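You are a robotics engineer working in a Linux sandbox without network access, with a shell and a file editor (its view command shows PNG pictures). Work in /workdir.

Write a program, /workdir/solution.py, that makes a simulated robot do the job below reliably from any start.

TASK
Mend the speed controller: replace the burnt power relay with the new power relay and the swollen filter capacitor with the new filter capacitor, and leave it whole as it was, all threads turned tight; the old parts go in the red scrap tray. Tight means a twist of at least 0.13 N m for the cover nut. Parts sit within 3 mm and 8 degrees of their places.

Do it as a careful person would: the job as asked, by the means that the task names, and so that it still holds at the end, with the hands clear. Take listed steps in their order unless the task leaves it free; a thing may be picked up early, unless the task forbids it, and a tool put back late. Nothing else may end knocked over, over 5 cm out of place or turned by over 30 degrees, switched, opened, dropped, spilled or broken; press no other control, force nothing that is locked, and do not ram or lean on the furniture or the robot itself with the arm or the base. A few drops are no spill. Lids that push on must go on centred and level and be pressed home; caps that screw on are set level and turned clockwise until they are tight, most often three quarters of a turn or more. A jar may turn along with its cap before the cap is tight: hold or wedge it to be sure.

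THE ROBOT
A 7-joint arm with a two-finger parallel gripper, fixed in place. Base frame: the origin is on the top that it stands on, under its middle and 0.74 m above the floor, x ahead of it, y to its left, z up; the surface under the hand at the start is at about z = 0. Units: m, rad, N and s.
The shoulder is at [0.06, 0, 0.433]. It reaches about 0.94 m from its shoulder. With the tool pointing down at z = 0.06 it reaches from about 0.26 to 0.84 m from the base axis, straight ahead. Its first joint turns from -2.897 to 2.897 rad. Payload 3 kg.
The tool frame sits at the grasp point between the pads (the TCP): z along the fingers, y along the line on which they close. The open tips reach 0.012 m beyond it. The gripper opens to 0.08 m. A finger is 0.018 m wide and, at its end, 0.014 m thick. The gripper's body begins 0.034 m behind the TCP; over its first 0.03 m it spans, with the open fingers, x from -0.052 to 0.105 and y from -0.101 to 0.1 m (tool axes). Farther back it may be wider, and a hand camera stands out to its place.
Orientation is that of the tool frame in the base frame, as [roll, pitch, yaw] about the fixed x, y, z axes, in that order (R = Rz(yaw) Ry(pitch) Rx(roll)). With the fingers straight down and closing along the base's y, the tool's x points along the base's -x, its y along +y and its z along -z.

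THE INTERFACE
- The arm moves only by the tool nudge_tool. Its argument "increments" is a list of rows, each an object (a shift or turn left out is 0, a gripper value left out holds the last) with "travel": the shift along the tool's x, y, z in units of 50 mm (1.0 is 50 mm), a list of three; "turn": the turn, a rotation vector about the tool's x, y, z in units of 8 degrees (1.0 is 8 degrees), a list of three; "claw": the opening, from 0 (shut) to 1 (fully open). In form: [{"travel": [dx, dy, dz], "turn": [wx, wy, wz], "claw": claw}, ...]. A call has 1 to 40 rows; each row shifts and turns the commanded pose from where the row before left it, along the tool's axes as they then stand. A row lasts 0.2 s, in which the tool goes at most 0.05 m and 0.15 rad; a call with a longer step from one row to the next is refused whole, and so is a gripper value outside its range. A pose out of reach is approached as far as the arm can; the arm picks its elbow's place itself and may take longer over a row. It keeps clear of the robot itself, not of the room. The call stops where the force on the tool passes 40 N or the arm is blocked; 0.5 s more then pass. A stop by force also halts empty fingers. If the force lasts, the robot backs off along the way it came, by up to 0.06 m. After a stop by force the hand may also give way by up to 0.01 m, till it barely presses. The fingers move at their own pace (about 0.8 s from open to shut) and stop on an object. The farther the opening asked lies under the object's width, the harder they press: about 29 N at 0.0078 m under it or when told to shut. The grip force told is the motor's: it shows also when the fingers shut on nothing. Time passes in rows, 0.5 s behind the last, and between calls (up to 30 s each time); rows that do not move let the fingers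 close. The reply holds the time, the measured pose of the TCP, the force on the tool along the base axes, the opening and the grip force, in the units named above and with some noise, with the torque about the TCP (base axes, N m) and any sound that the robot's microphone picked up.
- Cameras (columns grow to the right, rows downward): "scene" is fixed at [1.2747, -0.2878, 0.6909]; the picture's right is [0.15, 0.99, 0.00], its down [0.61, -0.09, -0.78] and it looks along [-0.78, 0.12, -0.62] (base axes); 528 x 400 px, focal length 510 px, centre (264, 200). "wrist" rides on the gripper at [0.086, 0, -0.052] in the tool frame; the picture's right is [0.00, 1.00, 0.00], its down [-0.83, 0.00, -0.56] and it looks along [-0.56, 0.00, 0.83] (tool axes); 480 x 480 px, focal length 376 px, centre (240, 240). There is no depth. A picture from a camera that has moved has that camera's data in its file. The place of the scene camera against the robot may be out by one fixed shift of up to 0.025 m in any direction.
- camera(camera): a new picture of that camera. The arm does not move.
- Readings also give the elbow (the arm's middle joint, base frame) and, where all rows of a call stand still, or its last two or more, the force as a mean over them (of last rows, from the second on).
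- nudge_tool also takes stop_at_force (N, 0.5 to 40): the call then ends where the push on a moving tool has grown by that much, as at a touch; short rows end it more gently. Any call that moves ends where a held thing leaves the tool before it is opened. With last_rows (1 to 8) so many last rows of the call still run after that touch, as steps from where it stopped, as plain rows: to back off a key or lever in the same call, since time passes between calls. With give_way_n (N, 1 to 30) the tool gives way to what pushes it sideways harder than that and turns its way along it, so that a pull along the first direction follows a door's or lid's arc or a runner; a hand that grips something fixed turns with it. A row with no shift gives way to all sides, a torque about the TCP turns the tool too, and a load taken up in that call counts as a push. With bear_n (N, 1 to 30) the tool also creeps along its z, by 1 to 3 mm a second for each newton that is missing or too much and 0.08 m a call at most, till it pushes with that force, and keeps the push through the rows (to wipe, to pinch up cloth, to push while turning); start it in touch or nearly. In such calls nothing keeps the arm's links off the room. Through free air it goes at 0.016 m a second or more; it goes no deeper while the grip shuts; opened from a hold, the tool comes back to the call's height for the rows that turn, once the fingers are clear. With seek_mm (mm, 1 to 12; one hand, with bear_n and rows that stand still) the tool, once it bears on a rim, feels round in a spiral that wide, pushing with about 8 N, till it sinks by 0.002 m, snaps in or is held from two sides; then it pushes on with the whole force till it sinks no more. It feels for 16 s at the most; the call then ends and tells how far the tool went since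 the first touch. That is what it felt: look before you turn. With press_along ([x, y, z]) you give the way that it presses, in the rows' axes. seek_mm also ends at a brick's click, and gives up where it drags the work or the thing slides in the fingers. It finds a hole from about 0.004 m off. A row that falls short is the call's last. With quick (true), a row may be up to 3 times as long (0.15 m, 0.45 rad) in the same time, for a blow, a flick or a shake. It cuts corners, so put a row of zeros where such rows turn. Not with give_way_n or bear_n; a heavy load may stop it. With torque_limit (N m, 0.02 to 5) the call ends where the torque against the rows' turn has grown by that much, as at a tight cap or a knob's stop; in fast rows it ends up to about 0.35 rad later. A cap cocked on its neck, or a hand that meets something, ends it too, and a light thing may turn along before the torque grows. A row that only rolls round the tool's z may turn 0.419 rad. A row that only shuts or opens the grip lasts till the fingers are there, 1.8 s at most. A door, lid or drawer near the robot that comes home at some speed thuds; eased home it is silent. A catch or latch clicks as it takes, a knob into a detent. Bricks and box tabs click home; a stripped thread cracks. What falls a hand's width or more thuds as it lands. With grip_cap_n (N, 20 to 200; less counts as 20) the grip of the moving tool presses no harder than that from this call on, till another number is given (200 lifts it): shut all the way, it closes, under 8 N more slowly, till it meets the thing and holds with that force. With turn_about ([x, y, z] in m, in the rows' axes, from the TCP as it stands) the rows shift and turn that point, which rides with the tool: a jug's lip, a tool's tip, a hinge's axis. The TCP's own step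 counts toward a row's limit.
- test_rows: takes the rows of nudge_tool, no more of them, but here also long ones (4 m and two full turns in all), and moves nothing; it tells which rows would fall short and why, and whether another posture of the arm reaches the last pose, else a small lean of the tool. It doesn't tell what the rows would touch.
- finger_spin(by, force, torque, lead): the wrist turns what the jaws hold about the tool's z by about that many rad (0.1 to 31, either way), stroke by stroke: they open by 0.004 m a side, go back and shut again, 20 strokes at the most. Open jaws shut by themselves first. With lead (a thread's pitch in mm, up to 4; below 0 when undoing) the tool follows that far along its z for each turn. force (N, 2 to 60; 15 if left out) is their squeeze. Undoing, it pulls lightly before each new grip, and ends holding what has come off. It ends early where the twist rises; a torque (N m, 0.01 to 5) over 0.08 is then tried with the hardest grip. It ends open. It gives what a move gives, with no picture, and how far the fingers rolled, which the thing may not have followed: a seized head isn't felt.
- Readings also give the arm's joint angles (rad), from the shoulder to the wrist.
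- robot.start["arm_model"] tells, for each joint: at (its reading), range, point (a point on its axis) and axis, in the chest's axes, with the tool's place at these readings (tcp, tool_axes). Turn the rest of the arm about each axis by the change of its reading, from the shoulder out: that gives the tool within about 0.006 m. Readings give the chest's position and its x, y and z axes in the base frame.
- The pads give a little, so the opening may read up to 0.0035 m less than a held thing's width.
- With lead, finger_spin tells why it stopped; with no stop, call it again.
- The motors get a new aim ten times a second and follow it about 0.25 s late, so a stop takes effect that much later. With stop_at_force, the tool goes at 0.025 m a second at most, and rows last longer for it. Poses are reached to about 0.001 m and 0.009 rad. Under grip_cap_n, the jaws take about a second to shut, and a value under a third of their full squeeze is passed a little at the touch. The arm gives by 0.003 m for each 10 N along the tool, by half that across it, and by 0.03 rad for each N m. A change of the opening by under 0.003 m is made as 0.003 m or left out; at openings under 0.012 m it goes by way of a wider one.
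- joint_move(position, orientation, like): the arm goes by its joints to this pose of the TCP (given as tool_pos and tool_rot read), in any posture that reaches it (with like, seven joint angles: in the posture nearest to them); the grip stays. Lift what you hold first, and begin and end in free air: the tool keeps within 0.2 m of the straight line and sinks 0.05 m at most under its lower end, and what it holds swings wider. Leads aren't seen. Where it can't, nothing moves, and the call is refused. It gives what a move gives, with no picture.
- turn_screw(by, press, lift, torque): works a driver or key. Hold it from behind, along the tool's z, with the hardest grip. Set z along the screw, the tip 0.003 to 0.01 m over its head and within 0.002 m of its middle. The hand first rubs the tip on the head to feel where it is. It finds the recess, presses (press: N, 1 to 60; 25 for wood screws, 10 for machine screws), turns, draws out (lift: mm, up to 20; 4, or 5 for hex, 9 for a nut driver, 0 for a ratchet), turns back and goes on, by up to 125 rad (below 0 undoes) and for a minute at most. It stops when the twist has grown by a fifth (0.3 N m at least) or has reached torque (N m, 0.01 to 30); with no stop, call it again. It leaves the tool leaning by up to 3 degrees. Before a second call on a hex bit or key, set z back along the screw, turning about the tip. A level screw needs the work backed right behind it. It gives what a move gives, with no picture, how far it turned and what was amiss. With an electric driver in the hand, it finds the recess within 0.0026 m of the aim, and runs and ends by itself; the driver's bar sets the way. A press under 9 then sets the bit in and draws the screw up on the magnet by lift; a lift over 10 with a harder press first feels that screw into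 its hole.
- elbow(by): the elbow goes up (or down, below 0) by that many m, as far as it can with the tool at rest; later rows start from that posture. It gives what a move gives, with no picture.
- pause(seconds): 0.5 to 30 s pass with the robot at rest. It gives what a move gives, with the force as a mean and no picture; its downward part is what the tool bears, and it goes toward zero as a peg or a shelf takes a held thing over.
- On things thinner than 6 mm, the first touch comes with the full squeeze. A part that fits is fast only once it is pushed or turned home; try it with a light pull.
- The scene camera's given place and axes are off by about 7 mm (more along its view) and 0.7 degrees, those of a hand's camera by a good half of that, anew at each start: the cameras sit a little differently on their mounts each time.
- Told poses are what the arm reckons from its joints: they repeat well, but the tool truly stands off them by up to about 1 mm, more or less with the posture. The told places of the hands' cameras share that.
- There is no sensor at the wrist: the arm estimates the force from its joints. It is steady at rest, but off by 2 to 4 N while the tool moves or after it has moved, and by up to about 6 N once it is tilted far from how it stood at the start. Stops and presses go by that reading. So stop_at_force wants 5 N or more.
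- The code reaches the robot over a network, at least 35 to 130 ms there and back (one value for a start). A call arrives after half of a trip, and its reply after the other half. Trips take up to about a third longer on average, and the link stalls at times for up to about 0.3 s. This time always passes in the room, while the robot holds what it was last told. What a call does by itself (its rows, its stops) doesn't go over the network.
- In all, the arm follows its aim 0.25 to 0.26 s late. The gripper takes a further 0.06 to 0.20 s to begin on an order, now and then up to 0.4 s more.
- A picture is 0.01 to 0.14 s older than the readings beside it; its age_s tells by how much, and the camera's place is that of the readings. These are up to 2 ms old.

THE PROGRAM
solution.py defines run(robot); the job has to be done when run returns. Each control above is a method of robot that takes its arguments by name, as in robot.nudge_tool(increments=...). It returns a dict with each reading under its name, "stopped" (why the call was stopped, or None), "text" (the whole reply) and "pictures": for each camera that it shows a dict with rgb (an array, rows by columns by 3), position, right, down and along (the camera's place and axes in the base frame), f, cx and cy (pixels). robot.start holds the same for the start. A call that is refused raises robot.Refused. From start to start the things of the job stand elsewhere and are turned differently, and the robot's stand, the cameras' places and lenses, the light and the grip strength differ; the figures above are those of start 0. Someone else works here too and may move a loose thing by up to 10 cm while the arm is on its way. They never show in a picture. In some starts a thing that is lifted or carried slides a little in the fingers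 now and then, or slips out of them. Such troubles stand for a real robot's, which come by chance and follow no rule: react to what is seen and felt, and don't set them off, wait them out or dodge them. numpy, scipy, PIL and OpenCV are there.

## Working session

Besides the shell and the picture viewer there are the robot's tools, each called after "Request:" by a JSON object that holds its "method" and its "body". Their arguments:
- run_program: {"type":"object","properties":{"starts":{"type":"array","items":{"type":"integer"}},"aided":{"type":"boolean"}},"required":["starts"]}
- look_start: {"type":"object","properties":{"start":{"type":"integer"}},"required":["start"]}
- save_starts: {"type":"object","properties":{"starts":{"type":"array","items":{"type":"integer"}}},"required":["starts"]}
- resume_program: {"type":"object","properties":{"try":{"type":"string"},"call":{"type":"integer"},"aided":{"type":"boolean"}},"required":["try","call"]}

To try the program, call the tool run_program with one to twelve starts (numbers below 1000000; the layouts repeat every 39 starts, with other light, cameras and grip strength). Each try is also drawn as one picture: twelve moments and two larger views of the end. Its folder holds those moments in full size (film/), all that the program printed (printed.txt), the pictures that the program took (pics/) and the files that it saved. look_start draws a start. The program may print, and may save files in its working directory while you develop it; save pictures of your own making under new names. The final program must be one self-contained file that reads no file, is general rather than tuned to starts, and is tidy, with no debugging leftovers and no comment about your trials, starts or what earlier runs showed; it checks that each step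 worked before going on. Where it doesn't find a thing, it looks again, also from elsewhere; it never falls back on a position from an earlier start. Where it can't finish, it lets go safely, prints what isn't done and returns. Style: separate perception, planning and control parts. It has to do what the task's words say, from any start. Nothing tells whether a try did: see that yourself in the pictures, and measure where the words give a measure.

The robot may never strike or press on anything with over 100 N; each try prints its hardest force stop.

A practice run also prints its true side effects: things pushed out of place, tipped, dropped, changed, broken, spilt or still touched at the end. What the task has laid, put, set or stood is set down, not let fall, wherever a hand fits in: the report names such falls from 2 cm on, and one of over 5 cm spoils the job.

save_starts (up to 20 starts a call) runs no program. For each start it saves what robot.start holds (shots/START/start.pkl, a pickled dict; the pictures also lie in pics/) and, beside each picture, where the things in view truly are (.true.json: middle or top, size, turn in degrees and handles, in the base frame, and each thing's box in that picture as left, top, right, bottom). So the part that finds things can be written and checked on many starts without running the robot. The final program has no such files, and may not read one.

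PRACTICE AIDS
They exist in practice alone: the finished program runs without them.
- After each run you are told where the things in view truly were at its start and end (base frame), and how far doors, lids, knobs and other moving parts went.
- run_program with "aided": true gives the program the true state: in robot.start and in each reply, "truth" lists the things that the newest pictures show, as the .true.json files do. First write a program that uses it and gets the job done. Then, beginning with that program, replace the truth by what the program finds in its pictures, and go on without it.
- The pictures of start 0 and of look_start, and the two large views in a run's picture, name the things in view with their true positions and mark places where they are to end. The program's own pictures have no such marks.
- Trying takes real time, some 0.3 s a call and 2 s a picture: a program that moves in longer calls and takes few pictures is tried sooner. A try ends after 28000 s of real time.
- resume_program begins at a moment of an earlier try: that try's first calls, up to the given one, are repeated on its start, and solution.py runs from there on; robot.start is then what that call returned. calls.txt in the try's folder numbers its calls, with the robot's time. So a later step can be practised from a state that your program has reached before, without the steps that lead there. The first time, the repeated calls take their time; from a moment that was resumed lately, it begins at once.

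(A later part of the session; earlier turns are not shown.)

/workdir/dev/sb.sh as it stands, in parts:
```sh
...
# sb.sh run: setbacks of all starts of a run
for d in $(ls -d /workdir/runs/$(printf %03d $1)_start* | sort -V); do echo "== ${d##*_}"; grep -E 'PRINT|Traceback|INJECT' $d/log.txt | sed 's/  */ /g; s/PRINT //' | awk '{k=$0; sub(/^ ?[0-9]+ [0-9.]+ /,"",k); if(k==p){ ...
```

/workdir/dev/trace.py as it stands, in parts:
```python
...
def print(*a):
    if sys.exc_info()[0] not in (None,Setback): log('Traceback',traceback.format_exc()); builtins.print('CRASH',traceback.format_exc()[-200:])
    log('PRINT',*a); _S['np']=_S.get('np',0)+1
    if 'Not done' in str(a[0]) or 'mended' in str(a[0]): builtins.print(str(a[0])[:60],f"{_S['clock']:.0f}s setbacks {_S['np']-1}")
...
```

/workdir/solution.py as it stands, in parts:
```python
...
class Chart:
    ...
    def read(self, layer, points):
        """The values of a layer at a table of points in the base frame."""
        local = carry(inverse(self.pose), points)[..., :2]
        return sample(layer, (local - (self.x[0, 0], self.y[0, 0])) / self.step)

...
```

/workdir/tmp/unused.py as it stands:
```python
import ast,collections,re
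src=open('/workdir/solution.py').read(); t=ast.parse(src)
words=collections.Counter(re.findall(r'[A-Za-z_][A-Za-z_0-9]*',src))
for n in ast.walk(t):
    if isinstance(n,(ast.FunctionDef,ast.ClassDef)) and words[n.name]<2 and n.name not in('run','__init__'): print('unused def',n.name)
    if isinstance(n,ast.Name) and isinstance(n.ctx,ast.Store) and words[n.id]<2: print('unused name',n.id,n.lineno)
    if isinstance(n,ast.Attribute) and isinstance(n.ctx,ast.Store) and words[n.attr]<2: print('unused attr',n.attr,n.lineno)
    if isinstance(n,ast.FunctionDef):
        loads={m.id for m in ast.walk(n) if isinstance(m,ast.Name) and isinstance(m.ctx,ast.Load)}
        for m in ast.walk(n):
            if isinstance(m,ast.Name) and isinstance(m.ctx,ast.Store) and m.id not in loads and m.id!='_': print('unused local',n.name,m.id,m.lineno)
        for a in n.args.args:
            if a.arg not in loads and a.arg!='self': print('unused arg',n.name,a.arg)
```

Request:
{"method": "run_program", "body": {"starts": [1056,1072,1073,1075], "aided": true}}

```text
start 1056: the program ran to its end; ended at 1437 s after 941 calls; force stops 0; side effects: none; picture: runs/064_start1056/film.png
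truly, at the start (base frame, m): vented cover middle [0.371, 0.562, 0.055], turned -135.0 degrees; cover nut middle [0.417, 0.607, 0.083], turned -135.0 degrees; cover nut middle [0.326, 0.517, 0.083], turned -135.0 degrees; new power relay middle [0.291, 0.605, 0.018], turned 40.0 degrees; new filter capacitor middle [0.153, 0.494, 0.019], turned -54.0 degrees; red scrap tray top [0.262, 0.403, 0.012], turned 45.0 degrees; speed controller leaflet middle [0.566, 0.367, 0.133], turned -124.0 degrees; scrap tray middle [0.262, 0.403, 0.019], turned -135.0 degrees; speed controller base middle [0.371, 0.562, 0.045], turned -135.0 degrees; yellow bench cloth middle [0.306, 0.111, 0.024], its own corners [[0.372, 0.085, 0.002], [0.313, 0.02, 0.021], [0.212, 0.101, 0.014], [0.431, 0.143, 0.001]], 17% lying open; repair jig middle [0.364, 0.569, 0.006], turned -135.0 degrees
truly, at the end (base frame, m): vented cover middle [0.372, 0.563, 0.055], turned -135.0 degrees; cover nut middle [0.418, 0.607, 0.083], turned 176.0 degrees; cover nut middle [0.326, 0.517, 0.083], turned 27.0 degrees; burnt power relay middle [0.285, 0.426, 0.026], turned 30.0 degrees; swollen filter capacitor middle [0.243, 0.384, 0.029], turned -1.0 degrees; red scrap tray top [0.262, 0.403, 0.012], turned 45.0 degrees; scrap tray middle [0.262, 0.403, 0.019], turned -135.0 degrees; speed controller base middle [0.372, 0.562, 0.045], turned -135.0 degrees; repair jig middle [0.365, 0.569, 0.006], turned -135.0 degrees; speed controller leaflet middle [0.566, 0.367, 0.133], turned -124.0 degrees; yellow bench cloth middle [0.306, 0.111, 0.024], its own corners [[0.372, 0.085, 0.002], [0.313, 0.02, 0.021], [0.212, 0.101, 0.014], [0.431, 0.143, 0.001]], 17% lying open
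The controller is mended. 1436s setbacks 0

start 1072: the program ran to its end; ended at 1439 s after 939 calls; force stops 0; side effects: none; picture: runs/064_start1072/film.png
truly, at the start (base frame, m): vented cover middle [0.583, 0.35, 0.055], turned -135.0 degrees; cover nut middle [0.629, 0.395, 0.083], turned -135.0 degrees; cover nut middle [0.538, 0.305, 0.083], turned -135.0 degrees; new power relay middle [0.68, 0.46, 0.018], turned 156.0 degrees; new filter capacitor middle [0.264, 0.288, 0.011], turned -170.0 degrees; red scrap tray top [0.474, 0.191, 0.012], turned 45.0 degrees
truly, at the end (base frame, m): vented cover middle [0.584, 0.351, 0.055], turned -135.0 degrees; cover nut middle [0.629, 0.396, 0.083], turned 53.0 degrees; cover nut middle [0.539, 0.306, 0.083], turned 37.0 degrees; burnt power relay middle [0.496, 0.213, 0.026], turned -120.0 degrees; swollen filter capacitor middle [0.453, 0.17, 0.029], turned 180.0 degrees; red scrap tray top [0.474, 0.191, 0.012], turned 45.0 degrees; scrap tray middle [0.474, 0.191, 0.019], turned -135.0 degrees; speed controller base middle [0.584, 0.351, 0.045], turned -135.0 degrees; repair jig middle [0.577, 0.358, 0.006], turned -135.0 degrees; yellow bench cloth middle [0.518, -0.101, 0.024], its own corners [[0.584, -0.127, 0.002], [0.525, -0.193, 0.021], [0.424, -0.112, 0.014], [0.643, -0.069, 0.001]], 17% lying open; speed controller leaflet middle [0.798, 0.15, 0.133], turned -148.0 degrees
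The controller is mended. 1439s setbacks 0

start 1073: the program ran to its end; ended at 1426 s after 899 calls; force stops 0; side effects: none; picture: runs/064_start1073/film.png
truly, at the start (base frame, m): vented cover middle [0.407, 0.527, 0.055], turned -135.0 degrees; cover nut middle [0.452, 0.572, 0.083], turned -135.0 degrees; cover nut middle [0.361, 0.481, 0.083], turned -135.0 degrees; new power relay middle [0.286, 0.471, 0.018], turned -83.0 degrees; new filter capacitor middle [0.186, 0.466, 0.019], turned -49.0 degrees; red scrap tray top [0.297, 0.368, 0.012], turned 45.0 degrees; yellow bench cloth middle [0.341, 0.075, 0.024], its own corners [[0.407, 0.05, 0.002], [0.348, -0.016, 0.021], [0.248, 0.065, 0.014], [0.466, 0.108, 0.001]], 17% lying open; speed controller leaflet middle [0.601, 0.372, 0.133], turned -132.0 degrees; scrap tray middle [0.297, 0.368, 0.019], turned -135.0 degrees
truly, at the end (base frame, m): vented cover middle [0.408, 0.528, 0.055], turned -135.0 degrees; burnt power relay middle [0.321, 0.388, 0.026], turned -120.0 degrees; swollen filter capacitor middle [0.279, 0.346, 0.029], turned 180.0 degrees; red scrap tray top [0.298, 0.368, 0.012], turned 45.0 degrees; scrap tray middle [0.298, 0.368, 0.019], turned -135.0 degrees; speed controller base middle [0.408, 0.528, 0.045], turned -135.0 degrees; repair jig middle [0.4, 0.534, 0.006], turned -135.0 degrees; speed controller leaflet middle [0.601, 0.372, 0.133], turned -132.0 degrees; yellow bench cloth middle [0.341, 0.075, 0.024], its own corners [[0.407, 0.05, 0.002], [0.348, -0.016, 0.021], [0.248, 0.065, 0.014], [0.466, 0.108, 0.001]], 17% lying open
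The controller is mended. 1426s setbacks 2

start 1075: the program ran to its end; ended at 1396 s after 872 calls; force stops 0; side effects: none; picture: runs/064_start1075/film.png
truly, at the start (base frame, m): vented cover middle [0.336, 0.668, 0.055], turned -135.0 degrees; cover nut middle [0.382, 0.713, 0.083], turned -135.0 degrees; cover nut middle [0.291, 0.623, 0.083], turned -135.0 degrees; new power relay middle [0.21, 0.707, 0.018], turned 23.0 degrees; new filter capacitor middle [0.091, 0.588, 0.019], turned -52.0 degrees; red scrap tray top [0.19, 0.53, 0.012], turned 163.0 degrees; scrap tray middle [0.19, 0.53, 0.019], turned -17.0 degrees; yellow bench cloth middle [0.271, 0.217, 0.024], its own corners [[0.336, 0.191, 0.002], [0.278, 0.125, 0.021], [0.177, 0.206, 0.014], [0.395, 0.249, 0.001]], 17% lying open; speed controller leaflet middle [0.529, 0.461, 0.133], turned -123.0 degrees; speed controller base middle [0.336, 0.668, 0.045], turned -135.0 degrees; repair jig middle [0.329, 0.675, 0.006], turned -135.0 degrees
truly, at the end (base frame, m): vented cover middle [0.336, 0.67, 0.055], turned -135.0 degrees; cover nut middle [0.381, 0.714, 0.083], turned -138.0 degrees; cover nut middle [0.291, 0.624, 0.083], turned -92.0 degrees; burnt power relay middle [0.161, 0.542, 0.026], turned -30.0 degrees; swollen filter capacitor middle [0.217, 0.522, 0.029], turned 116.0 degrees; red scrap tray top [0.189, 0.531, 0.012], turned 163.0 degrees; scrap tray middle [0.189, 0.531, 0.019], turned -17.0 degrees; speed controller base middle [0.336, 0.669, 0.045], turned -135.0 degrees; repair jig middle [0.329, 0.676, 0.006], turned -135.0 degrees; speed controller leaflet middle [0.529, 0.461, 0.133], turned -123.0 degrees; yellow bench cloth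 middle [0.271, 0.217, 0.024], its own corners [[0.336, 0.191, 0.002], [0.278, 0.125, 0.021], [0.177, 0.206, 0.014], [0.395, 0.249, 0.001]], 17% lying open
The controller is mended. 1396s setbacks 2
```

```bash
cd /workdir && cp tmp/final_candidate_4.py solution.py; for s in 1056 1072 1073 1075; do echo == $s; grep -B4 -A2 'passed its limit' runs/064_start$s/log.txt | sed 's/stopped in row [0-9]*: the force on the tool changed by as much as was aske*d*/touch/; s/  */ /g' | cut -c1-170; grep -i 'twist' runs/064_start$s/log.txt | sed 's/  */ /g' | cut -c1-100; done
```

```text
== 1056
 767 1169.8 resisting_twist 0.383
 896 1376.0 resisting_twist 0.408
== 1072
 765 1176.2 resisting_twist 0.333
 893 1378.3 resisting_twist 0.353
== 1073
 726 1153.3 resisting_twist 0.383
 854 1364.4 resisting_twist 0.367
== 1075
 698 1121.3 resisting_twist 0.392
 827 1331.9 resisting_twist 0.319
```

```bash
cd /workdir && cmp solution.py tmp/final_candidate_4.py && echo pure; f=$(grep -l 'passed its limit' runs/05[0-8]*/log.txt runs/060*/log.txt); echo $f; grep -B8 -A4 'passed its limit' $f | sed 's/stopped in row [0-9]*: the force on the tool changed by as much as was aske*d*/touch/; s/  */ /g' | cut -c1-170
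d=$(dirname $f); awk 'NR>=540 && NR<=556 {printf "%s:%.1f ", $1, $2-p} {p=$2}' $d/calls.txt; echo
python3 - <<'E'
for d in ('061_start1056','063_start1072','063_start1073','063_start1075','063_start1074','063_start1080'):
    L=[l.split() for l in open(f'runs/{d}/calls.txt')]
    t=[float(l[1]) for l in L]; n=[l[3] for l in L]
    cams=[i for i,x in enumerate(n) if x=='camera']
    print(d)
    for a,b in zip(cams,cams[1:]):
        if 17<=b-a<=45: print('  ',L[a][0],' '.join(f"{t[i]-t[i-1]:.1f}" for i in range(a+1,b) if n[i]=='nudge_tool'))
E
```

```text
pure
runs/058_start257/log.txt
 527 884.2 grip o0.0209 f44.2 tilt0 askew0 planned[-0.2 0.4 10.4]
 530 886.7 measure_load [-0.4 0.6 11. ] pitch-0.4 m0.74 new capacitor [200.6 -92.1 57.4] up1 yaw-135 err[-0.8 -0.9 -0.6] t1
 536 897.2 measure_fixture [ 26.4 -20.8 33. ] up0 yaw0 moved [0.3 0.8 1. ] m0.7
 538 898.1 measure_load [-0.4 0.6 11. ] pitch-0.4 m0.72 new capacitor [ 25.5 -19.8 107. ] up0 yaw100 err[ 0.7 0.5 -1. ] t0
 541 902.8 lower left -0.4 off[0.3 0.1] F[1.2, -1.2, 1.7]
 544 906.5 lower left -0.6 off[ 0.2 -0.2] F[-0.1, -1.7, 3.6]
 545 907.6 release [ 26.7 -20.9 57.5] up179 yaw50
 548 913.0 ! nudge_tool touch F [0.0, -0.4, 5.2] z 0.0755 o 0.0
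 550 916.2 ! nudge_tool stopped in row 10: the force on the tool passed its limit at 40 N (the snap F [0.7, 0.4, 3.2] z 0.0744 o 0.0
 552 918.7 STEP put the cover back
 562 929.3 take_stock cover [369.6 59.5 28. ] up0 yaw-90 err[0.4 0.3 0. ] t0 | scrap tray [193.3 43.3 19. ] up0 yaw36 err[ 0.1 -0.3 0. ] t0 | first nut [269.9 -70.2 14.5]
 562 929.3 refit_cover
 568 939.8 measure_fixture [ 0.4 -0.7 31.6] up0 yaw-0 moved [ 0.2 0.8 -0.4] m0.89
540:2.3 541:1.4 542:1.2 543:0.7 544:1.8 545:1.1 546:1.2 547:1.3 548:2.9 549:0.8 550:2.4 551:0.8 552:1.7 553:1.7 554:2.8 555:0.8 556:0.0 
061_start1056
   327 0.9 2.4 1.4 1.1 1.3 1.2 1.2 0.7 1.4 1.4 1.2 1.2 1.4 2.8 0.7 1.8 1.5 0.8
   486 0.9 2.4 1.4 1.2 1.1 1.2 1.2 0.8 1.6 1.2 1.2 1.1 1.4 2.7 0.8 2.5 0.8 1.9 1.7 0.8
063_start1072
   324 0.8 2.4 1.4 1.1 1.2 1.2 1.1 0.8 1.2 1.4 1.2 1.2 1.1 1.2 0.8 2.0 1.3 1.1 1.2 1.4 2.4 0.8 2.5 0.8 1.5 1.5 0.7
   492 0.9 2.4 1.4 1.1 0.8 1.8 1.3 1.3 1.2 1.4 2.6 0.8 1.8 1.6 0.8
063_start1073
   326 0.9 2.5 1.4 1.2 0.9 1.5 1.3 1.2 1.3 0.8 1.4 1.4 1.2 0.8 1.4 1.4 1.2 1.2 1.3 0.8 1.3 1.4 1.2 1.2 1.3 0.8 1.9 1.7 1.3 1.2 2.8 0.8 1.9 1.5 0.8
   467 1.0 2.4 1.5 1.2 1.2 0.8 1.9 1.4 1.2 0.8 1.9 1.3 1.2 0.8 1.6 1.4 1.3 0.8 1.7 1.4 1.2 1.2 1.3 0.8 2.0 1.4 1.2 1.2 1.4 3.0 0.9 2.5 0.9 1.8 1.7 0.8
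063_start1075
   532 0.9 2.4 1.5 1.2 1.2 1.2 1.2 0.8 2.0 1.4 1.4 1.2 1.4 3.0 0.9 1.8 1.6 0.9
063_start1074
   498 1.0 2.4 1.4 1.2 1.2 1.2 1.1 0.8 1.8 1.4 1.2 1.2 1.4 2.9 0.7 2.9 0.7 1.8 1.5 0.8
063_start1080
   506 0.8 2.4 1.3 1.2 1.1 1.2 0.8 1.4 1.3 1.1 1.2 0.8 1.7 1.2 1.2 1.2 0.7 1.8 1.5 1.2 1.4 2.7 0.7 1.8 1.6 0.7
```

Request:
{"method": "run_program", "body": {"starts": [1084,1085,1086,1087,1088,1089,1090,1091,1092,1093,1094,1095]}}

```text
start 1084: the program ran to its end; ended at 1349 s after 853 calls; force stops 0; side effects: none; picture: runs/065_start1084/film.png
truly, at the start (base frame, m): vented cover middle [0.71, 0.185, 0.055], turned 180.0 degrees; cover nut middle [0.774, 0.185, 0.083], turned -180.0 degrees; cover nut middle [0.646, 0.185, 0.083], turned -180.0 degrees; new power relay middle [0.553, 0.342, 0.01], turned 111.0 degrees; new filter capacitor middle [0.476, 0.236, 0.019], turned -105.0 degrees; red scrap tray top [0.52, 0.15, 0.012], turned 0.0 degrees; scrap tray middle [0.52, 0.15, 0.019], turned 180.0 degrees; speed controller leaflet middle [0.694, -0.084, 0.133], turned -174.0 degrees; speed controller base middle [0.71, 0.185, 0.045], turned 180.0 degrees; repair jig middle [0.71, 0.195, 0.006], turned 180.0 degrees; yellow bench cloth middle [0.345, -0.088, 0.024], its own corners [[0.373, -0.152, 0.002], [0.285, -0.157, 0.021], [0.271, -0.029, 0.014], [0.456, -0.153, 0.001]], 17% lying open
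truly, at the end (base frame, m): vented cover middle [0.709, 0.184, 0.055], turned -180.0 degrees; cover nut middle [0.773, 0.184, 0.083], turned 179.0 degrees; cover nut middle [0.645, 0.184, 0.083], turned 132.0 degrees; burnt power relay middle [0.549, 0.149, 0.026], turned 0.0 degrees; swollen filter capacitor middle [0.49, 0.148, 0.029], turned -30.0 degrees; red scrap tray top [0.52, 0.149, 0.012], turned 0.0 degrees; scrap tray middle [0.52, 0.149, 0.019], turned 180.0 degrees; speed controller base middle [0.709, 0.184, 0.045], turned 180.0 degrees; repair jig middle [0.71, 0.194, 0.006], turned 180.0 degrees; speed controller leaflet middle [0.694, -0.084, 0.133], turned -174.0 degrees; yellow bench cloth middle [0.345, -0.088, 0.024], its own corners [[0.373, -0.152, 0.002], [0.285, -0.157, 0.021], [0.271, -0.029, 0.014], [0.456, -0.153, 0.001]], 17% lying open
fit the new relay: the new relay is not where it was
The controller is mended.

start 1085: the program ran to its end; ended at 1530 s after 972 calls; force stops 0; side effects: none; picture: runs/065_start1085/film.png
truly, at the start (base frame, m): vented cover middle [0.371, 0.562, 0.055], turned -135.0 degrees; cover nut middle [0.417, 0.607, 0.083], turned -135.0 degrees; cover nut middle [0.326, 0.517, 0.083], turned -135.0 degrees; new power relay middle [0.205, 0.489, 0.018], turned -37.0 degrees; new filter capacitor middle [0.136, 0.507, 0.019], turned 10.0 degrees; red scrap tray top [0.262, 0.403, 0.012], turned 45.0 degrees; scrap tray middle [0.262, 0.403, 0.019], turned -135.0 degrees; speed controller leaflet middle [0.531, 0.383, 0.133], turned -139.0 degrees; speed controller base middle [0.371, 0.562, 0.045], turned -135.0 degrees; repair jig middle [0.364, 0.569, 0.006],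 turned -135.0 degrees; yellow bench cloth middle [0.306, 0.111, 0.024], its own corners [[0.372, 0.085, 0.002], [0.313, 0.02, 0.021], [0.212, 0.101, 0.014], [0.431, 0.143, 0.001]], 17% lying open
truly, at the end (base frame, m): vented cover middle [0.373, 0.563, 0.055], turned -135.0 degrees; cover nut middle [0.418, 0.608, 0.083], turned 178.0 degrees; cover nut middle [0.327, 0.518, 0.083], turned 118.0 degrees; burnt power relay middle [0.284, 0.425, 0.026], turned -150.0 degrees; swollen filter capacitor middle [0.241, 0.381, 0.029], turned -180.0 degrees; red scrap tray top [0.262, 0.404, 0.012], turned 45.0 degrees; scrap tray middle [0.262, 0.404, 0.019], turned -135.0 degrees; speed controller base middle [0.372, 0.563, 0.045], turned -135.0 degrees; repair jig middle [0.365, 0.57, 0.006], turned -135.0 degrees; speed controller leaflet middle [0.531, 0.383, 0.133], turned -139.0 degrees; yellow bench cloth middle [0.306, 0.111, 0.024], its own corners [[0.372, 0.085, 0.002], [0.313, 0.02, 0.021], [0.212, 0.101, 0.014], [0.431, 0.143, 0.001]], 17% lying open
put the cover back: the cover is not where it was
tighten the first nut: something is in the way to the first nut
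The controller is mended.

start 1086: the program ran to its end; ended at 1400 s after 864 calls; force stops 0; side effects: none; picture: runs/065_start1086/film.png
truly, at the start (base frame, m): vented cover middle [0.371, 0.562, 0.055], turned -135.0 degrees; cover nut middle [0.417, 0.607, 0.083], turned -135.0 degrees; cover nut middle [0.326, 0.517, 0.083], turned -135.0 degrees; new power relay middle [0.497, 0.554, 0.018], turned -143.0 degrees; new filter capacitor middle [0.132, 0.5, 0.019], turned 18.0 degrees; red scrap tray top [0.243, 0.402, 0.012], turned -64.0 degrees; speed controller leaflet middle [0.539, 0.366, 0.133], turned -137.0 degrees; yellow bench cloth middle [0.306, 0.111, 0.024], its own corners [[0.372, 0.085, 0.002], [0.313, 0.02, 0.021], [0.212, 0.101, 0.014], [0.431, 0.143, 0.001]], 17% lying open; scrap tray middle [0.243, 0.402, 0.019], turned 116.0 degrees; speed controller base middle [0.371, 0.562, 0.045], turned -135.0 degrees
truly, at the end (base frame, m): vented cover middle [0.371, 0.563, 0.055], turned -135.0 degrees; cover nut middle [0.417, 0.608, 0.083], turned -66.0 degrees; cover nut middle [0.326, 0.518, 0.083], turned 35.0 degrees; burnt power relay middle [0.23, 0.429, 0.026], turned 120.0 degrees; swollen filter capacitor middle [0.257, 0.375, 0.029], turned -120.0 degrees; red scrap tray top [0.243, 0.402, 0.012], turned -64.0 degrees; scrap tray middle [0.243, 0.402, 0.019], turned 116.0 degrees; speed controller base middle [0.371, 0.563, 0.045], turned -135.0 degrees; repair jig middle [0.364, 0.57, 0.006], turned -135.0 degrees; speed controller leaflet middle [0.539, 0.366, 0.133], turned -137.0 degrees; yellow bench cloth middle [0.306, 0.111, 0.024], its own corners [[0.372, 0.085, 0.002], [0.313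, 0.02, 0.021], [0.212, 0.101, 0.014], [0.431, 0.143, 0.001]], 17% lying open
fit the new capacitor: the new capacitor is not where it was
The controller is mended.

start 1087: the program ran to its end; ended at 1453 s after 934 calls; force stops 0; side effects: none; picture: runs/065_start1087/film.png
truly, at the start (base frame, m): vented cover middle [0.633, -0.3, 0.055], turned 135.0 degrees; cover nut middle [0.678, -0.346, 0.083], turned 135.0 degrees; cover nut middle [0.588, -0.255, 0.083], turned 135.0 degrees; new power relay middle [0.566, -0.219, 0.018], turned -144.0 degrees; new filter capacitor middle [0.559, -0.107, 0.019], turned -133.0 degrees; red scrap tray top [0.461, -0.182, 0.012], turned -144.0 degrees; scrap tray middle [0.461, -0.182, 0.019], turned 36.0 degrees
truly, at the end (base frame, m): vented cover middle [0.634, -0.3, 0.055], turned 135.0 degrees; cover nut middle [0.678, -0.346, 0.083], turned -102.0 degrees; cover nut middle [0.588, -0.255, 0.083], turned -156.0 degrees; burnt power relay middle [0.487, -0.165, 0.026], turned 30.0 degrees; swollen filter capacitor middle [0.438, -0.2, 0.029], turned -30.0 degrees; red scrap tray top [0.461, -0.182, 0.012], turned -144.0 degrees; scrap tray middle [0.461, -0.182, 0.019], turned 36.0 degrees; speed controller base middle [0.633, -0.3, 0.045], turned 135.0 degrees; repair jig middle [0.64, -0.293, 0.006], turned 135.0 degrees; speed controller leaflet middle [0.418, -0.499, 0.133], turned 140.0 degrees; yellow bench cloth middle [0.182, -0.235, 0.024], its own corners [[0.156, -0.301, 0.002], [0.09, -0.242, 0.021], [0.171, -0.141, 0.014], [0.214, -0.36, 0.001]], 17% lying open
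fit the new capacitor: the new capacitor is not where it was
The controller is mended.

start 1088: the program ran to its end; ended at 1370 s after 900 calls; force stops 0; side effects: none; picture: runs/065_start1088/film.png
truly, at the start (base frame, m): vented cover middle [0.407, 0.597, 0.055], turned -135.0 degrees; cover nut middle [0.452, 0.643, 0.083], turned -135.0 degrees; cover nut middle [0.361, 0.552, 0.083], turned -135.0 degrees; new power relay middle [0.487, 0.694, 0.018], turned -33.0 degrees; new filter capacitor middle [0.158, 0.496, 0.019], turned -60.0 degrees; red scrap tray top [0.297, 0.438, 0.012], turned 45.0 degrees; scrap tray middle [0.297, 0.438, 0.019], turned -135.0 degrees
truly, at the end (base frame, m): vented cover middle [0.405, 0.598, 0.055], turned -135.0 degrees; cover nut middle [0.452, 0.643, 0.083], turned -76.0 degrees; cover nut middle [0.361, 0.553, 0.083], turned 16.0 degrees; burnt power relay middle [0.317, 0.46, 0.026], turned 60.0 degrees; swollen filter capacitor middle [0.274, 0.417, 0.029], turned 0.0 degrees; red scrap tray top [0.297, 0.439, 0.012], turned 45.0 degrees; scrap tray middle [0.297, 0.439, 0.019], turned -135.0 degrees; speed controller base middle [0.406, 0.598, 0.045], turned -135.0 degrees; repair jig middle [0.399, 0.605, 0.006], turned -135.0 degrees; speed controller leaflet middle [0.579, 0.415, 0.133], turned -128.0 degrees; yellow bench cloth middle [0.341, 0.146, 0.024], its own corners [[0.407, 0.121, 0.002], [0.348, 0.055, 0.021], [0.248, 0.136, 0.014], [0.466, 0.179, 0.001]], 17% lying open
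The controller is mended.

start 1089: the program ran to its end; ended at 1543 s after 911 calls; force stops 0; side effects: none; picture: runs/065_start1089/film.png
truly, at the start (base frame, m): vented cover middle [0.76, 0.235, 0.055], turned 180.0 degrees; cover nut middle [0.824, 0.235, 0.083], turned -180.0 degrees; cover nut middle [0.696, 0.235, 0.083], turned -180.0 degrees; new power relay middle [0.702, 0.343, 0.018], turned 152.0 degrees; new filter capacitor middle [0.56, 0.416, 0.011], turned -134.0 degrees; red scrap tray top [0.57, 0.2, 0.012], turned 0.0 degrees; scrap tray middle [0.57, 0.2, 0.019], turned 180.0 degrees; yellow bench cloth middle [0.395, -0.038, 0.024], its own corners [[0.423, -0.102, 0.002], [0.335, -0.107, 0.021], [0.321, 0.021, 0.014], [0.506, -0.103, 0.001]], 17% lying open; speed controller leaflet middle [0.743, -0.058, 0.133], turned -169.0 degrees; speed controller base middle [0.76, 0.235, 0.045], turned 180.0 degrees; repair jig middle [0.76, 0.245, 0.006], turned -180.0 degrees
truly, at the end (base frame, m): vented cover middle [0.761, 0.234, 0.055], turned 180.0 degrees; cover nut middle [0.824, 0.234, 0.083], turned 154.0 degrees; cover nut middle [0.696, 0.235, 0.083], turned 1.0 degrees; burnt power relay middle [0.6, 0.2, 0.026], turned 1.0 degrees; swollen filter capacitor middle [0.542, 0.2, 0.029], turned -30.0 degrees; red scrap tray top [0.57, 0.2, 0.012], turned 0.0 degrees; scrap tray middle [0.57, 0.2, 0.019], turned 180.0 degrees; speed controller base middle [0.76, 0.235, 0.045], turned 180.0 degrees; repair jig middle [0.76, 0.245, 0.006], turned 180.0 degrees; speed controller leaflet middle [0.743, -0.058, 0.133], turned -169.0 degrees; yellow bench cloth middle [0.395, -0.038, 0.024], its own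 corners [[0.423, -0.102, 0.002], [0.335, -0.107, 0.021], [0.321, 0.021, 0.014], [0.506, -0.103, 0.001]], 17% lying open
take off the first nut: the first nut slipped out of the fingers
The controller is mended.

start 1090: the program ran to its end; ended at 1302 s after 812 calls; force stops 0; side effects: none; picture: runs/065_start1090/film.png
truly, at the start (base frame, m): vented cover middle [0.336, 0.527, 0.055], turned -135.0 degrees; cover nut middle [0.381, 0.572, 0.083], turned -135.0 degrees; cover nut middle [0.291, 0.481, 0.083], turned -135.0 degrees; new power relay middle [0.157, 0.473, 0.018], turned -69.0 degrees; new filter capacitor middle [0.15, 0.402, 0.019], turned -46.0 degrees; red scrap tray top [0.226, 0.368, 0.012], turned 45.0 degrees; scrap tray middle [0.226, 0.368, 0.019], turned -135.0 degrees; speed controller base middle [0.336, 0.527, 0.045], turned -135.0 degrees; repair jig middle [0.329, 0.534, 0.006], turned -135.0 degrees
truly, at the end (base frame, m): vented cover middle [0.335, 0.526, 0.055], turned -135.0 degrees; cover nut middle [0.381, 0.57, 0.083], turned 178.0 degrees; cover nut middle [0.29, 0.48, 0.083], turned -179.0 degrees; burnt power relay middle [0.204, 0.346, 0.026], turned -150.0 degrees; swollen filter capacitor middle [0.246, 0.388, 0.029], turned -150.0 degrees; red scrap tray top [0.226, 0.367, 0.012], turned 45.0 degrees; scrap tray middle [0.226, 0.367, 0.019], turned -135.0 degrees; speed controller base middle [0.336, 0.525, 0.045], turned -135.0 degrees; repair jig middle [0.329, 0.533, 0.006], turned -135.0 degrees; speed controller leaflet middle [0.497, 0.36, 0.133], turned -133.0 degrees; yellow bench cloth middle [0.27, 0.075, 0.024], its own corners [[0.336, 0.05, 0.002], [0.277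, -0.016, 0.021], [0.177, 0.065, 0.014], [0.395, 0.108, 0.001]], 17% lying open
The controller is mended.

start 1091: the program ran to its end; ended at 1408 s after 919 calls; force stops 0; side effects: none; picture: runs/065_start1091/film.png
truly, at the start (base frame, m): vented cover middle [0.66, 0.135, 0.055], turned 180.0 degrees; cover nut middle [0.724, 0.135, 0.083], turned -180.0 degrees; cover nut middle [0.596, 0.135, 0.083], turned -180.0 degrees; new power relay middle [0.485, 0.178, 0.018], turned 152.0 degrees; new filter capacitor middle [0.429, 0.253, 0.019], turned -102.0 degrees; red scrap tray top [0.47, 0.1, 0.012], turned 0.0 degrees; scrap tray middle [0.47, 0.1, 0.019], turned 180.0 degrees; speed controller base middle [0.66, 0.135, 0.045], turned 180.0 degrees; speed controller leaflet middle [0.636, -0.161, 0.133], turned -168.0 degrees; repair jig middle [0.66, 0.145, 0.006], turned 180.0 degrees; yellow bench cloth middle [0.295, -0.138, 0.024], its own corners [[0.323, -0.202, 0.002], [0.235, -0.207, 0.021], [0.221, -0.079, 0.014], [0.406, -0.203, 0.001]], 17% lying open
truly, at the end (base frame, m): vented cover middle [0.661, 0.136, 0.055], turned 180.0 degrees; cover nut middle [0.724, 0.135, 0.083], turned 10.0 degrees; cover nut middle [0.596, 0.136, 0.083], turned -180.0 degrees; burnt power relay middle [0.44, 0.1, 0.026], turned -180.0 degrees; swollen filter capacitor middle [0.5, 0.101, 0.029], turned -60.0 degrees; red scrap tray top [0.47, 0.1, 0.012], turned 0.0 degrees; scrap tray middle [0.47, 0.1, 0.019], turned 180.0 degrees; speed controller base middle [0.66, 0.135, 0.045], turned 180.0 degrees; repair jig middle [0.66, 0.145, 0.006], turned 180.0 degrees; speed controller leaflet middle [0.636, -0.161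, 0.133], turned -168.0 degrees; yellow bench cloth middle [0.295, -0.138, 0.024], its own corners [[0.323, -0.202, 0.002], [0.235, -0.207, 0.021], [0.221, -0.079, 0.014], [0.406, -0.203, 0.001]], 17% lying open
take off the cover: the cover slipped out of the fingers
take off the cover: the cover is not where it was
put the cover back: the cover slipped out of the fingers
The controller is mended.

start 1092: the program ran to its end; ended at 1305 s after 838 calls; force stops 0; side effects: none; picture: runs/065_start1092/film.png
truly, at the start (base frame, m): vented cover middle [0.633, -0.3, 0.055], turned 135.0 degrees; cover nut middle [0.678, -0.346, 0.083], turned 135.0 degrees; cover nut middle [0.588, -0.255, 0.083], turned 135.0 degrees; new power relay middle [0.704, -0.383, 0.018], turned -162.0 degrees; new filter capacitor middle [0.562, -0.064, 0.019], turned -150.0 degrees; red scrap tray top [0.474, -0.191, 0.012], turned -45.0 degrees; scrap tray middle [0.474, -0.191, 0.019], turned 135.0 degrees; speed controller base middle [0.633, -0.3, 0.045], turned 135.0 degrees; speed controller leaflet middle [0.486, -0.487, 0.133], turned 135.0 degrees; yellow bench cloth middle [0.182, -0.235, 0.024], its own corners [[0.156, -0.301, 0.002], [0.09, -0.242, 0.021], [0.171, -0.141, 0.014], [0.214, -0.36, 0.001]], 17% lying open; repair jig middle [0.64, -0.293, 0.006], turned 135.0 degrees
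truly, at the end (base frame, m): vented cover middle [0.635, -0.301, 0.055], turned 135.0 degrees; cover nut middle [0.679, -0.346, 0.083], turned -94.0 degrees; cover nut middle [0.589, -0.256, 0.083], turned -102.0 degrees; burnt power relay middle [0.496, -0.212, 0.026], turned -30.0 degrees; swollen filter capacitor middle [0.454, -0.171, 0.029], turned -90.0 degrees; red scrap tray top [0.475, -0.191, 0.012], turned -45.0 degrees; scrap tray middle [0.475, -0.191, 0.019], turned 135.0 degrees; speed controller base middle [0.634, -0.301, 0.045], turned 135.0 degrees; repair jig middle [0.641, -0.294, 0.006], turned 135.0 degrees; speed controller leaflet middle [0.486, -0.487, 0.133], turned 135.0 degrees; yellow bench cloth middle [0.182, -0.235, 0.024], its own corners [[0.156, -0.301, 0.002], [0.09, -0.242, 0.021], [0.171, -0.141, 0.014], [0.214, -0.36, 0.001]], 17% lying open
The controller is mended.

start 1093: the program ran to its end; ended at 1691 s after 968 calls; force stops 0; side effects: none; picture: runs/065_start1093/film.png
truly, at the start (base frame, m): vented cover middle [0.704, -0.371, 0.055], turned 135.0 degrees; cover nut middle [0.749, -0.416, 0.083], turned 135.0 degrees; cover nut middle [0.658, -0.326, 0.083], turned 135.0 degrees; new power relay middle [0.781, -0.248, 0.015], turned 121.0 degrees; new filter capacitor middle [0.612, -0.11, 0.019], turned -129.0 degrees; red scrap tray top [0.566, -0.219, 0.012], turned 136.0 degrees; scrap tray middle [0.566, -0.219, 0.019], turned -44.0 degrees; yellow bench cloth middle [0.252, -0.306, 0.024], its own corners [[0.227, -0.371, 0.002], [0.161, -0.313, 0.021], [0.242, -0.212, 0.014], [0.285, -0.43, 0.001]], 17% lying open; speed controller leaflet middle [0.517, -0.544, 0.133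], turned 140.0 degrees; speed controller base middle [0.704, -0.371, 0.045], turned 135.0 degrees; repair jig middle [0.711, -0.364, 0.006], turned 135.0 degrees
truly, at the end (base frame, m): vented cover middle [0.703, -0.372, 0.055], turned 135.0 degrees; cover nut middle [0.748, -0.417, 0.083], turned -178.0 degrees; cover nut middle [0.658, -0.326, 0.083], turned -156.0 degrees; burnt power relay middle [0.586, -0.24, 0.026], turned -30.0 degrees; swollen filter capacitor middle [0.543, -0.199, 0.029], turned -61.0 degrees; red scrap tray top [0.566, -0.22, 0.012], turned 136.0 degrees; scrap tray middle [0.566, -0.22, 0.019], turned -44.0 degrees; speed controller base middle [0.703, -0.372, 0.045], turned 135.0 degrees; repair jig middle [0.711, -0.365, 0.006], turned 135.0 degrees; speed controller leaflet middle [0.517, -0.544, 0.133], turned 140.0 degrees; yellow bench cloth middle [0.252, -0.306, 0.024], its own corners [[0.227, -0.371, 0.002], [0.161, -0.313, 0.021], [0.242, -0.212, 0.014], [0.285, -0.43, 0.001]], 17% lying open
take off the cover: the cover slipped out of the fingers
fit the new relay: the new relay slipped out of the fingers
fit the new relay: something is in the way to the new relay
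The controller is mended.

start 1094: the program ran to its end; ended at 1316 s after 850 calls; force stops 0; side effects: none; picture: runs/065_start1094/film.png
truly, at the start (base frame, m): vented cover middle [0.71, 0.235, 0.055], turned 180.0 degrees; cover nut middle [0.774, 0.235, 0.083], turned -180.0 degrees; cover nut middle [0.646, 0.235, 0.083], turned -180.0 degrees; new power relay middle [0.65, 0.145, 0.018], turned -125.0 degrees; new filter capacitor middle [0.47, 0.351, 0.019], turned -113.0 degrees; red scrap tray top [0.526, 0.189, 0.012], turned 45.0 degrees; speed controller leaflet middle [0.697, -0.022, 0.133], turned 179.0 degrees; yellow bench cloth middle [0.345, -0.038, 0.024], its own corners [[0.373, -0.102, 0.002], [0.285, -0.107, 0.021], [0.271, 0.021, 0.014], [0.456, -0.103, 0.001]], 17% lying open; scrap tray middle [0.526, 0.189, 0.019], turned -135.0 degrees; speed controller base middle [0.71, 0.235, 0.045], turned 180.0 degrees; repair jig middle [0.71, 0.245, 0.006], turned 180.0 degrees
truly, at the end (base frame, m): vented cover middle [0.711, 0.235, 0.055], turned 180.0 degrees; cover nut middle [0.775, 0.235, 0.083], turned 82.0 degrees; cover nut middle [0.647, 0.235, 0.083], turned -28.0 degrees; burnt power relay middle [0.548, 0.21, 0.026], turned -150.0 degrees; swollen filter capacitor middle [0.505, 0.167, 0.029], turned 180.0 degrees; red scrap tray top [0.527, 0.189, 0.012], turned 45.0 degrees; scrap tray middle [0.527, 0.189, 0.019], turned -135.0 degrees; speed controller base middle [0.711, 0.235, 0.045], turned 180.0 degrees; repair jig middle [0.711, 0.245, 0.006], turned 180.0 degrees; speed controller leaflet middle [0.697, -0.022, 0.133], turned 179.0 degrees; yellow bench cloth middle [0.345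, -0.038, 0.024], its own corners [[0.373, -0.102, 0.002], [0.285, -0.107, 0.021], [0.271, 0.021, 0.014], [0.456, -0.103, 0.001]], 17% lying open
The controller is mended.

start 1095: the program ran to its end; ended at 1393 s after 896 calls; force stops 0; side effects: none; picture: runs/065_start1095/film.png
truly, at the start (base frame, m): vented cover middle [0.371, 0.562, 0.055], turned -135.0 degrees; cover nut middle [0.416, 0.607, 0.083], turned -135.0 degrees; cover nut middle [0.326, 0.517, 0.083], turned -135.0 degrees; new power relay middle [0.291, 0.605, 0.018], turned 40.0 degrees; new filter capacitor middle [0.153, 0.494, 0.019], turned -54.0 degrees; red scrap tray top [0.262, 0.403, 0.012], turned 45.0 degrees; scrap tray middle [0.262, 0.403, 0.019], turned -135.0 degrees; speed controller base middle [0.371, 0.562, 0.045], turned -135.0 degrees; repair jig middle [0.364, 0.569, 0.006], turned -135.0 degrees; speed controller leaflet middle [0.566, 0.368, 0.133], turned -124.0 degrees; yellow bench cloth middle [0.306, 0.111, 0.024], its own corners [[0.371, 0.085, 0.002], [0.313, 0.02, 0.021], [0.212, 0.101, 0.014], [0.43, 0.144, 0.001]], 17% lying open
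truly, at the end (base frame, m): vented cover middle [0.37, 0.563, 0.055], turned -135.0 degrees; cover nut middle [0.416, 0.607, 0.083], turned 33.0 degrees; cover nut middle [0.325, 0.517, 0.083], turned -83.0 degrees; burnt power relay middle [0.28, 0.424, 0.026], turned 30.0 degrees; swollen filter capacitor middle [0.238, 0.382, 0.029], turned 180.0 degrees; red scrap tray top [0.261, 0.403, 0.012], turned 45.0 degrees; scrap tray middle [0.261, 0.403, 0.019], turned -135.0 degrees; speed controller base middle [0.37, 0.562, 0.045], turned -135.0 degrees; repair jig middle [0.363, 0.569, 0.006], turned -135.0 degrees; speed controller leaflet middle [0.566, 0.368, 0.133], turned -124.0 degrees; yellow bench cloth middle [0.306, 0.111, 0.024], its own corners [[0.371, 0.085, 0.002], [0.313, 0.02, 0.021], [0.212, 0.101, 0.014], [0.43, 0.144, 0.001]], 17% lying open
fit the new relay: the new relay is not where it was
The controller is mended.
```

```bash
cd /workdir && WHICH=-2 python3 dev/boardsheet.py 065 $(seq 1084 1095) >/dev/null; python3 dev/lastsheet.py 065 $(seq 1084 1095)
cmp solution.py tmp/final_candidate_4.py && cmp solution.py runs/065_start1095/solution.py && echo same; python3 tmp/unused.py; awk 'length>120' solution.py; grep -n -E 'truth|pickle|open\(|imwrite|\.save|np\.load' solution.py; grep -n 'print(' solution.py
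python3 - <<'E'
import glob,collections
c=collections.Counter(); tries=collections.Counter()
for d in sorted(glob.glob('runs/06[1235]_start*')):
    L=open(d+'/printed.txt').read().splitlines(); kinds=set()
    for l in L:
        k='mended' if 'mended' in l else 'slip' if 'slipped' in l else 'gone' if 'not where' in l else 'other'
        c[k]+=1; kinds.add(k)
        if k=='other': print(d[-4:],l)
    for k in kinds: tries[k]+=1
print(c,tries)
E
```

```text
same
2550:                print(f"{name}: {setback}")
2566:    print("Not done: " + "; ".join(left) if left else "The controller is mended.")
1049 fit the new capacitor: something is in the way under the new capacitor
1049 tighten the second nut: the jaws missed the second nut
1058 put the cover back: there is no free way for the arm
1058 put the cover back: there is no free way for the arm
1059 fit the new relay: the new relay did not click home
1082 fit the new relay: the jaws missed the new relay
1085 tighten the first nut: something is in the way to the first nut
1093 fit the new relay: something is in the way to the new relay
Counter({'mended': 48, 'slip': 16, 'gone': 14, 'other': 8}) Counter({'mended': 48, 'gone': 14, 'slip': 12, 'other': 6})
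```

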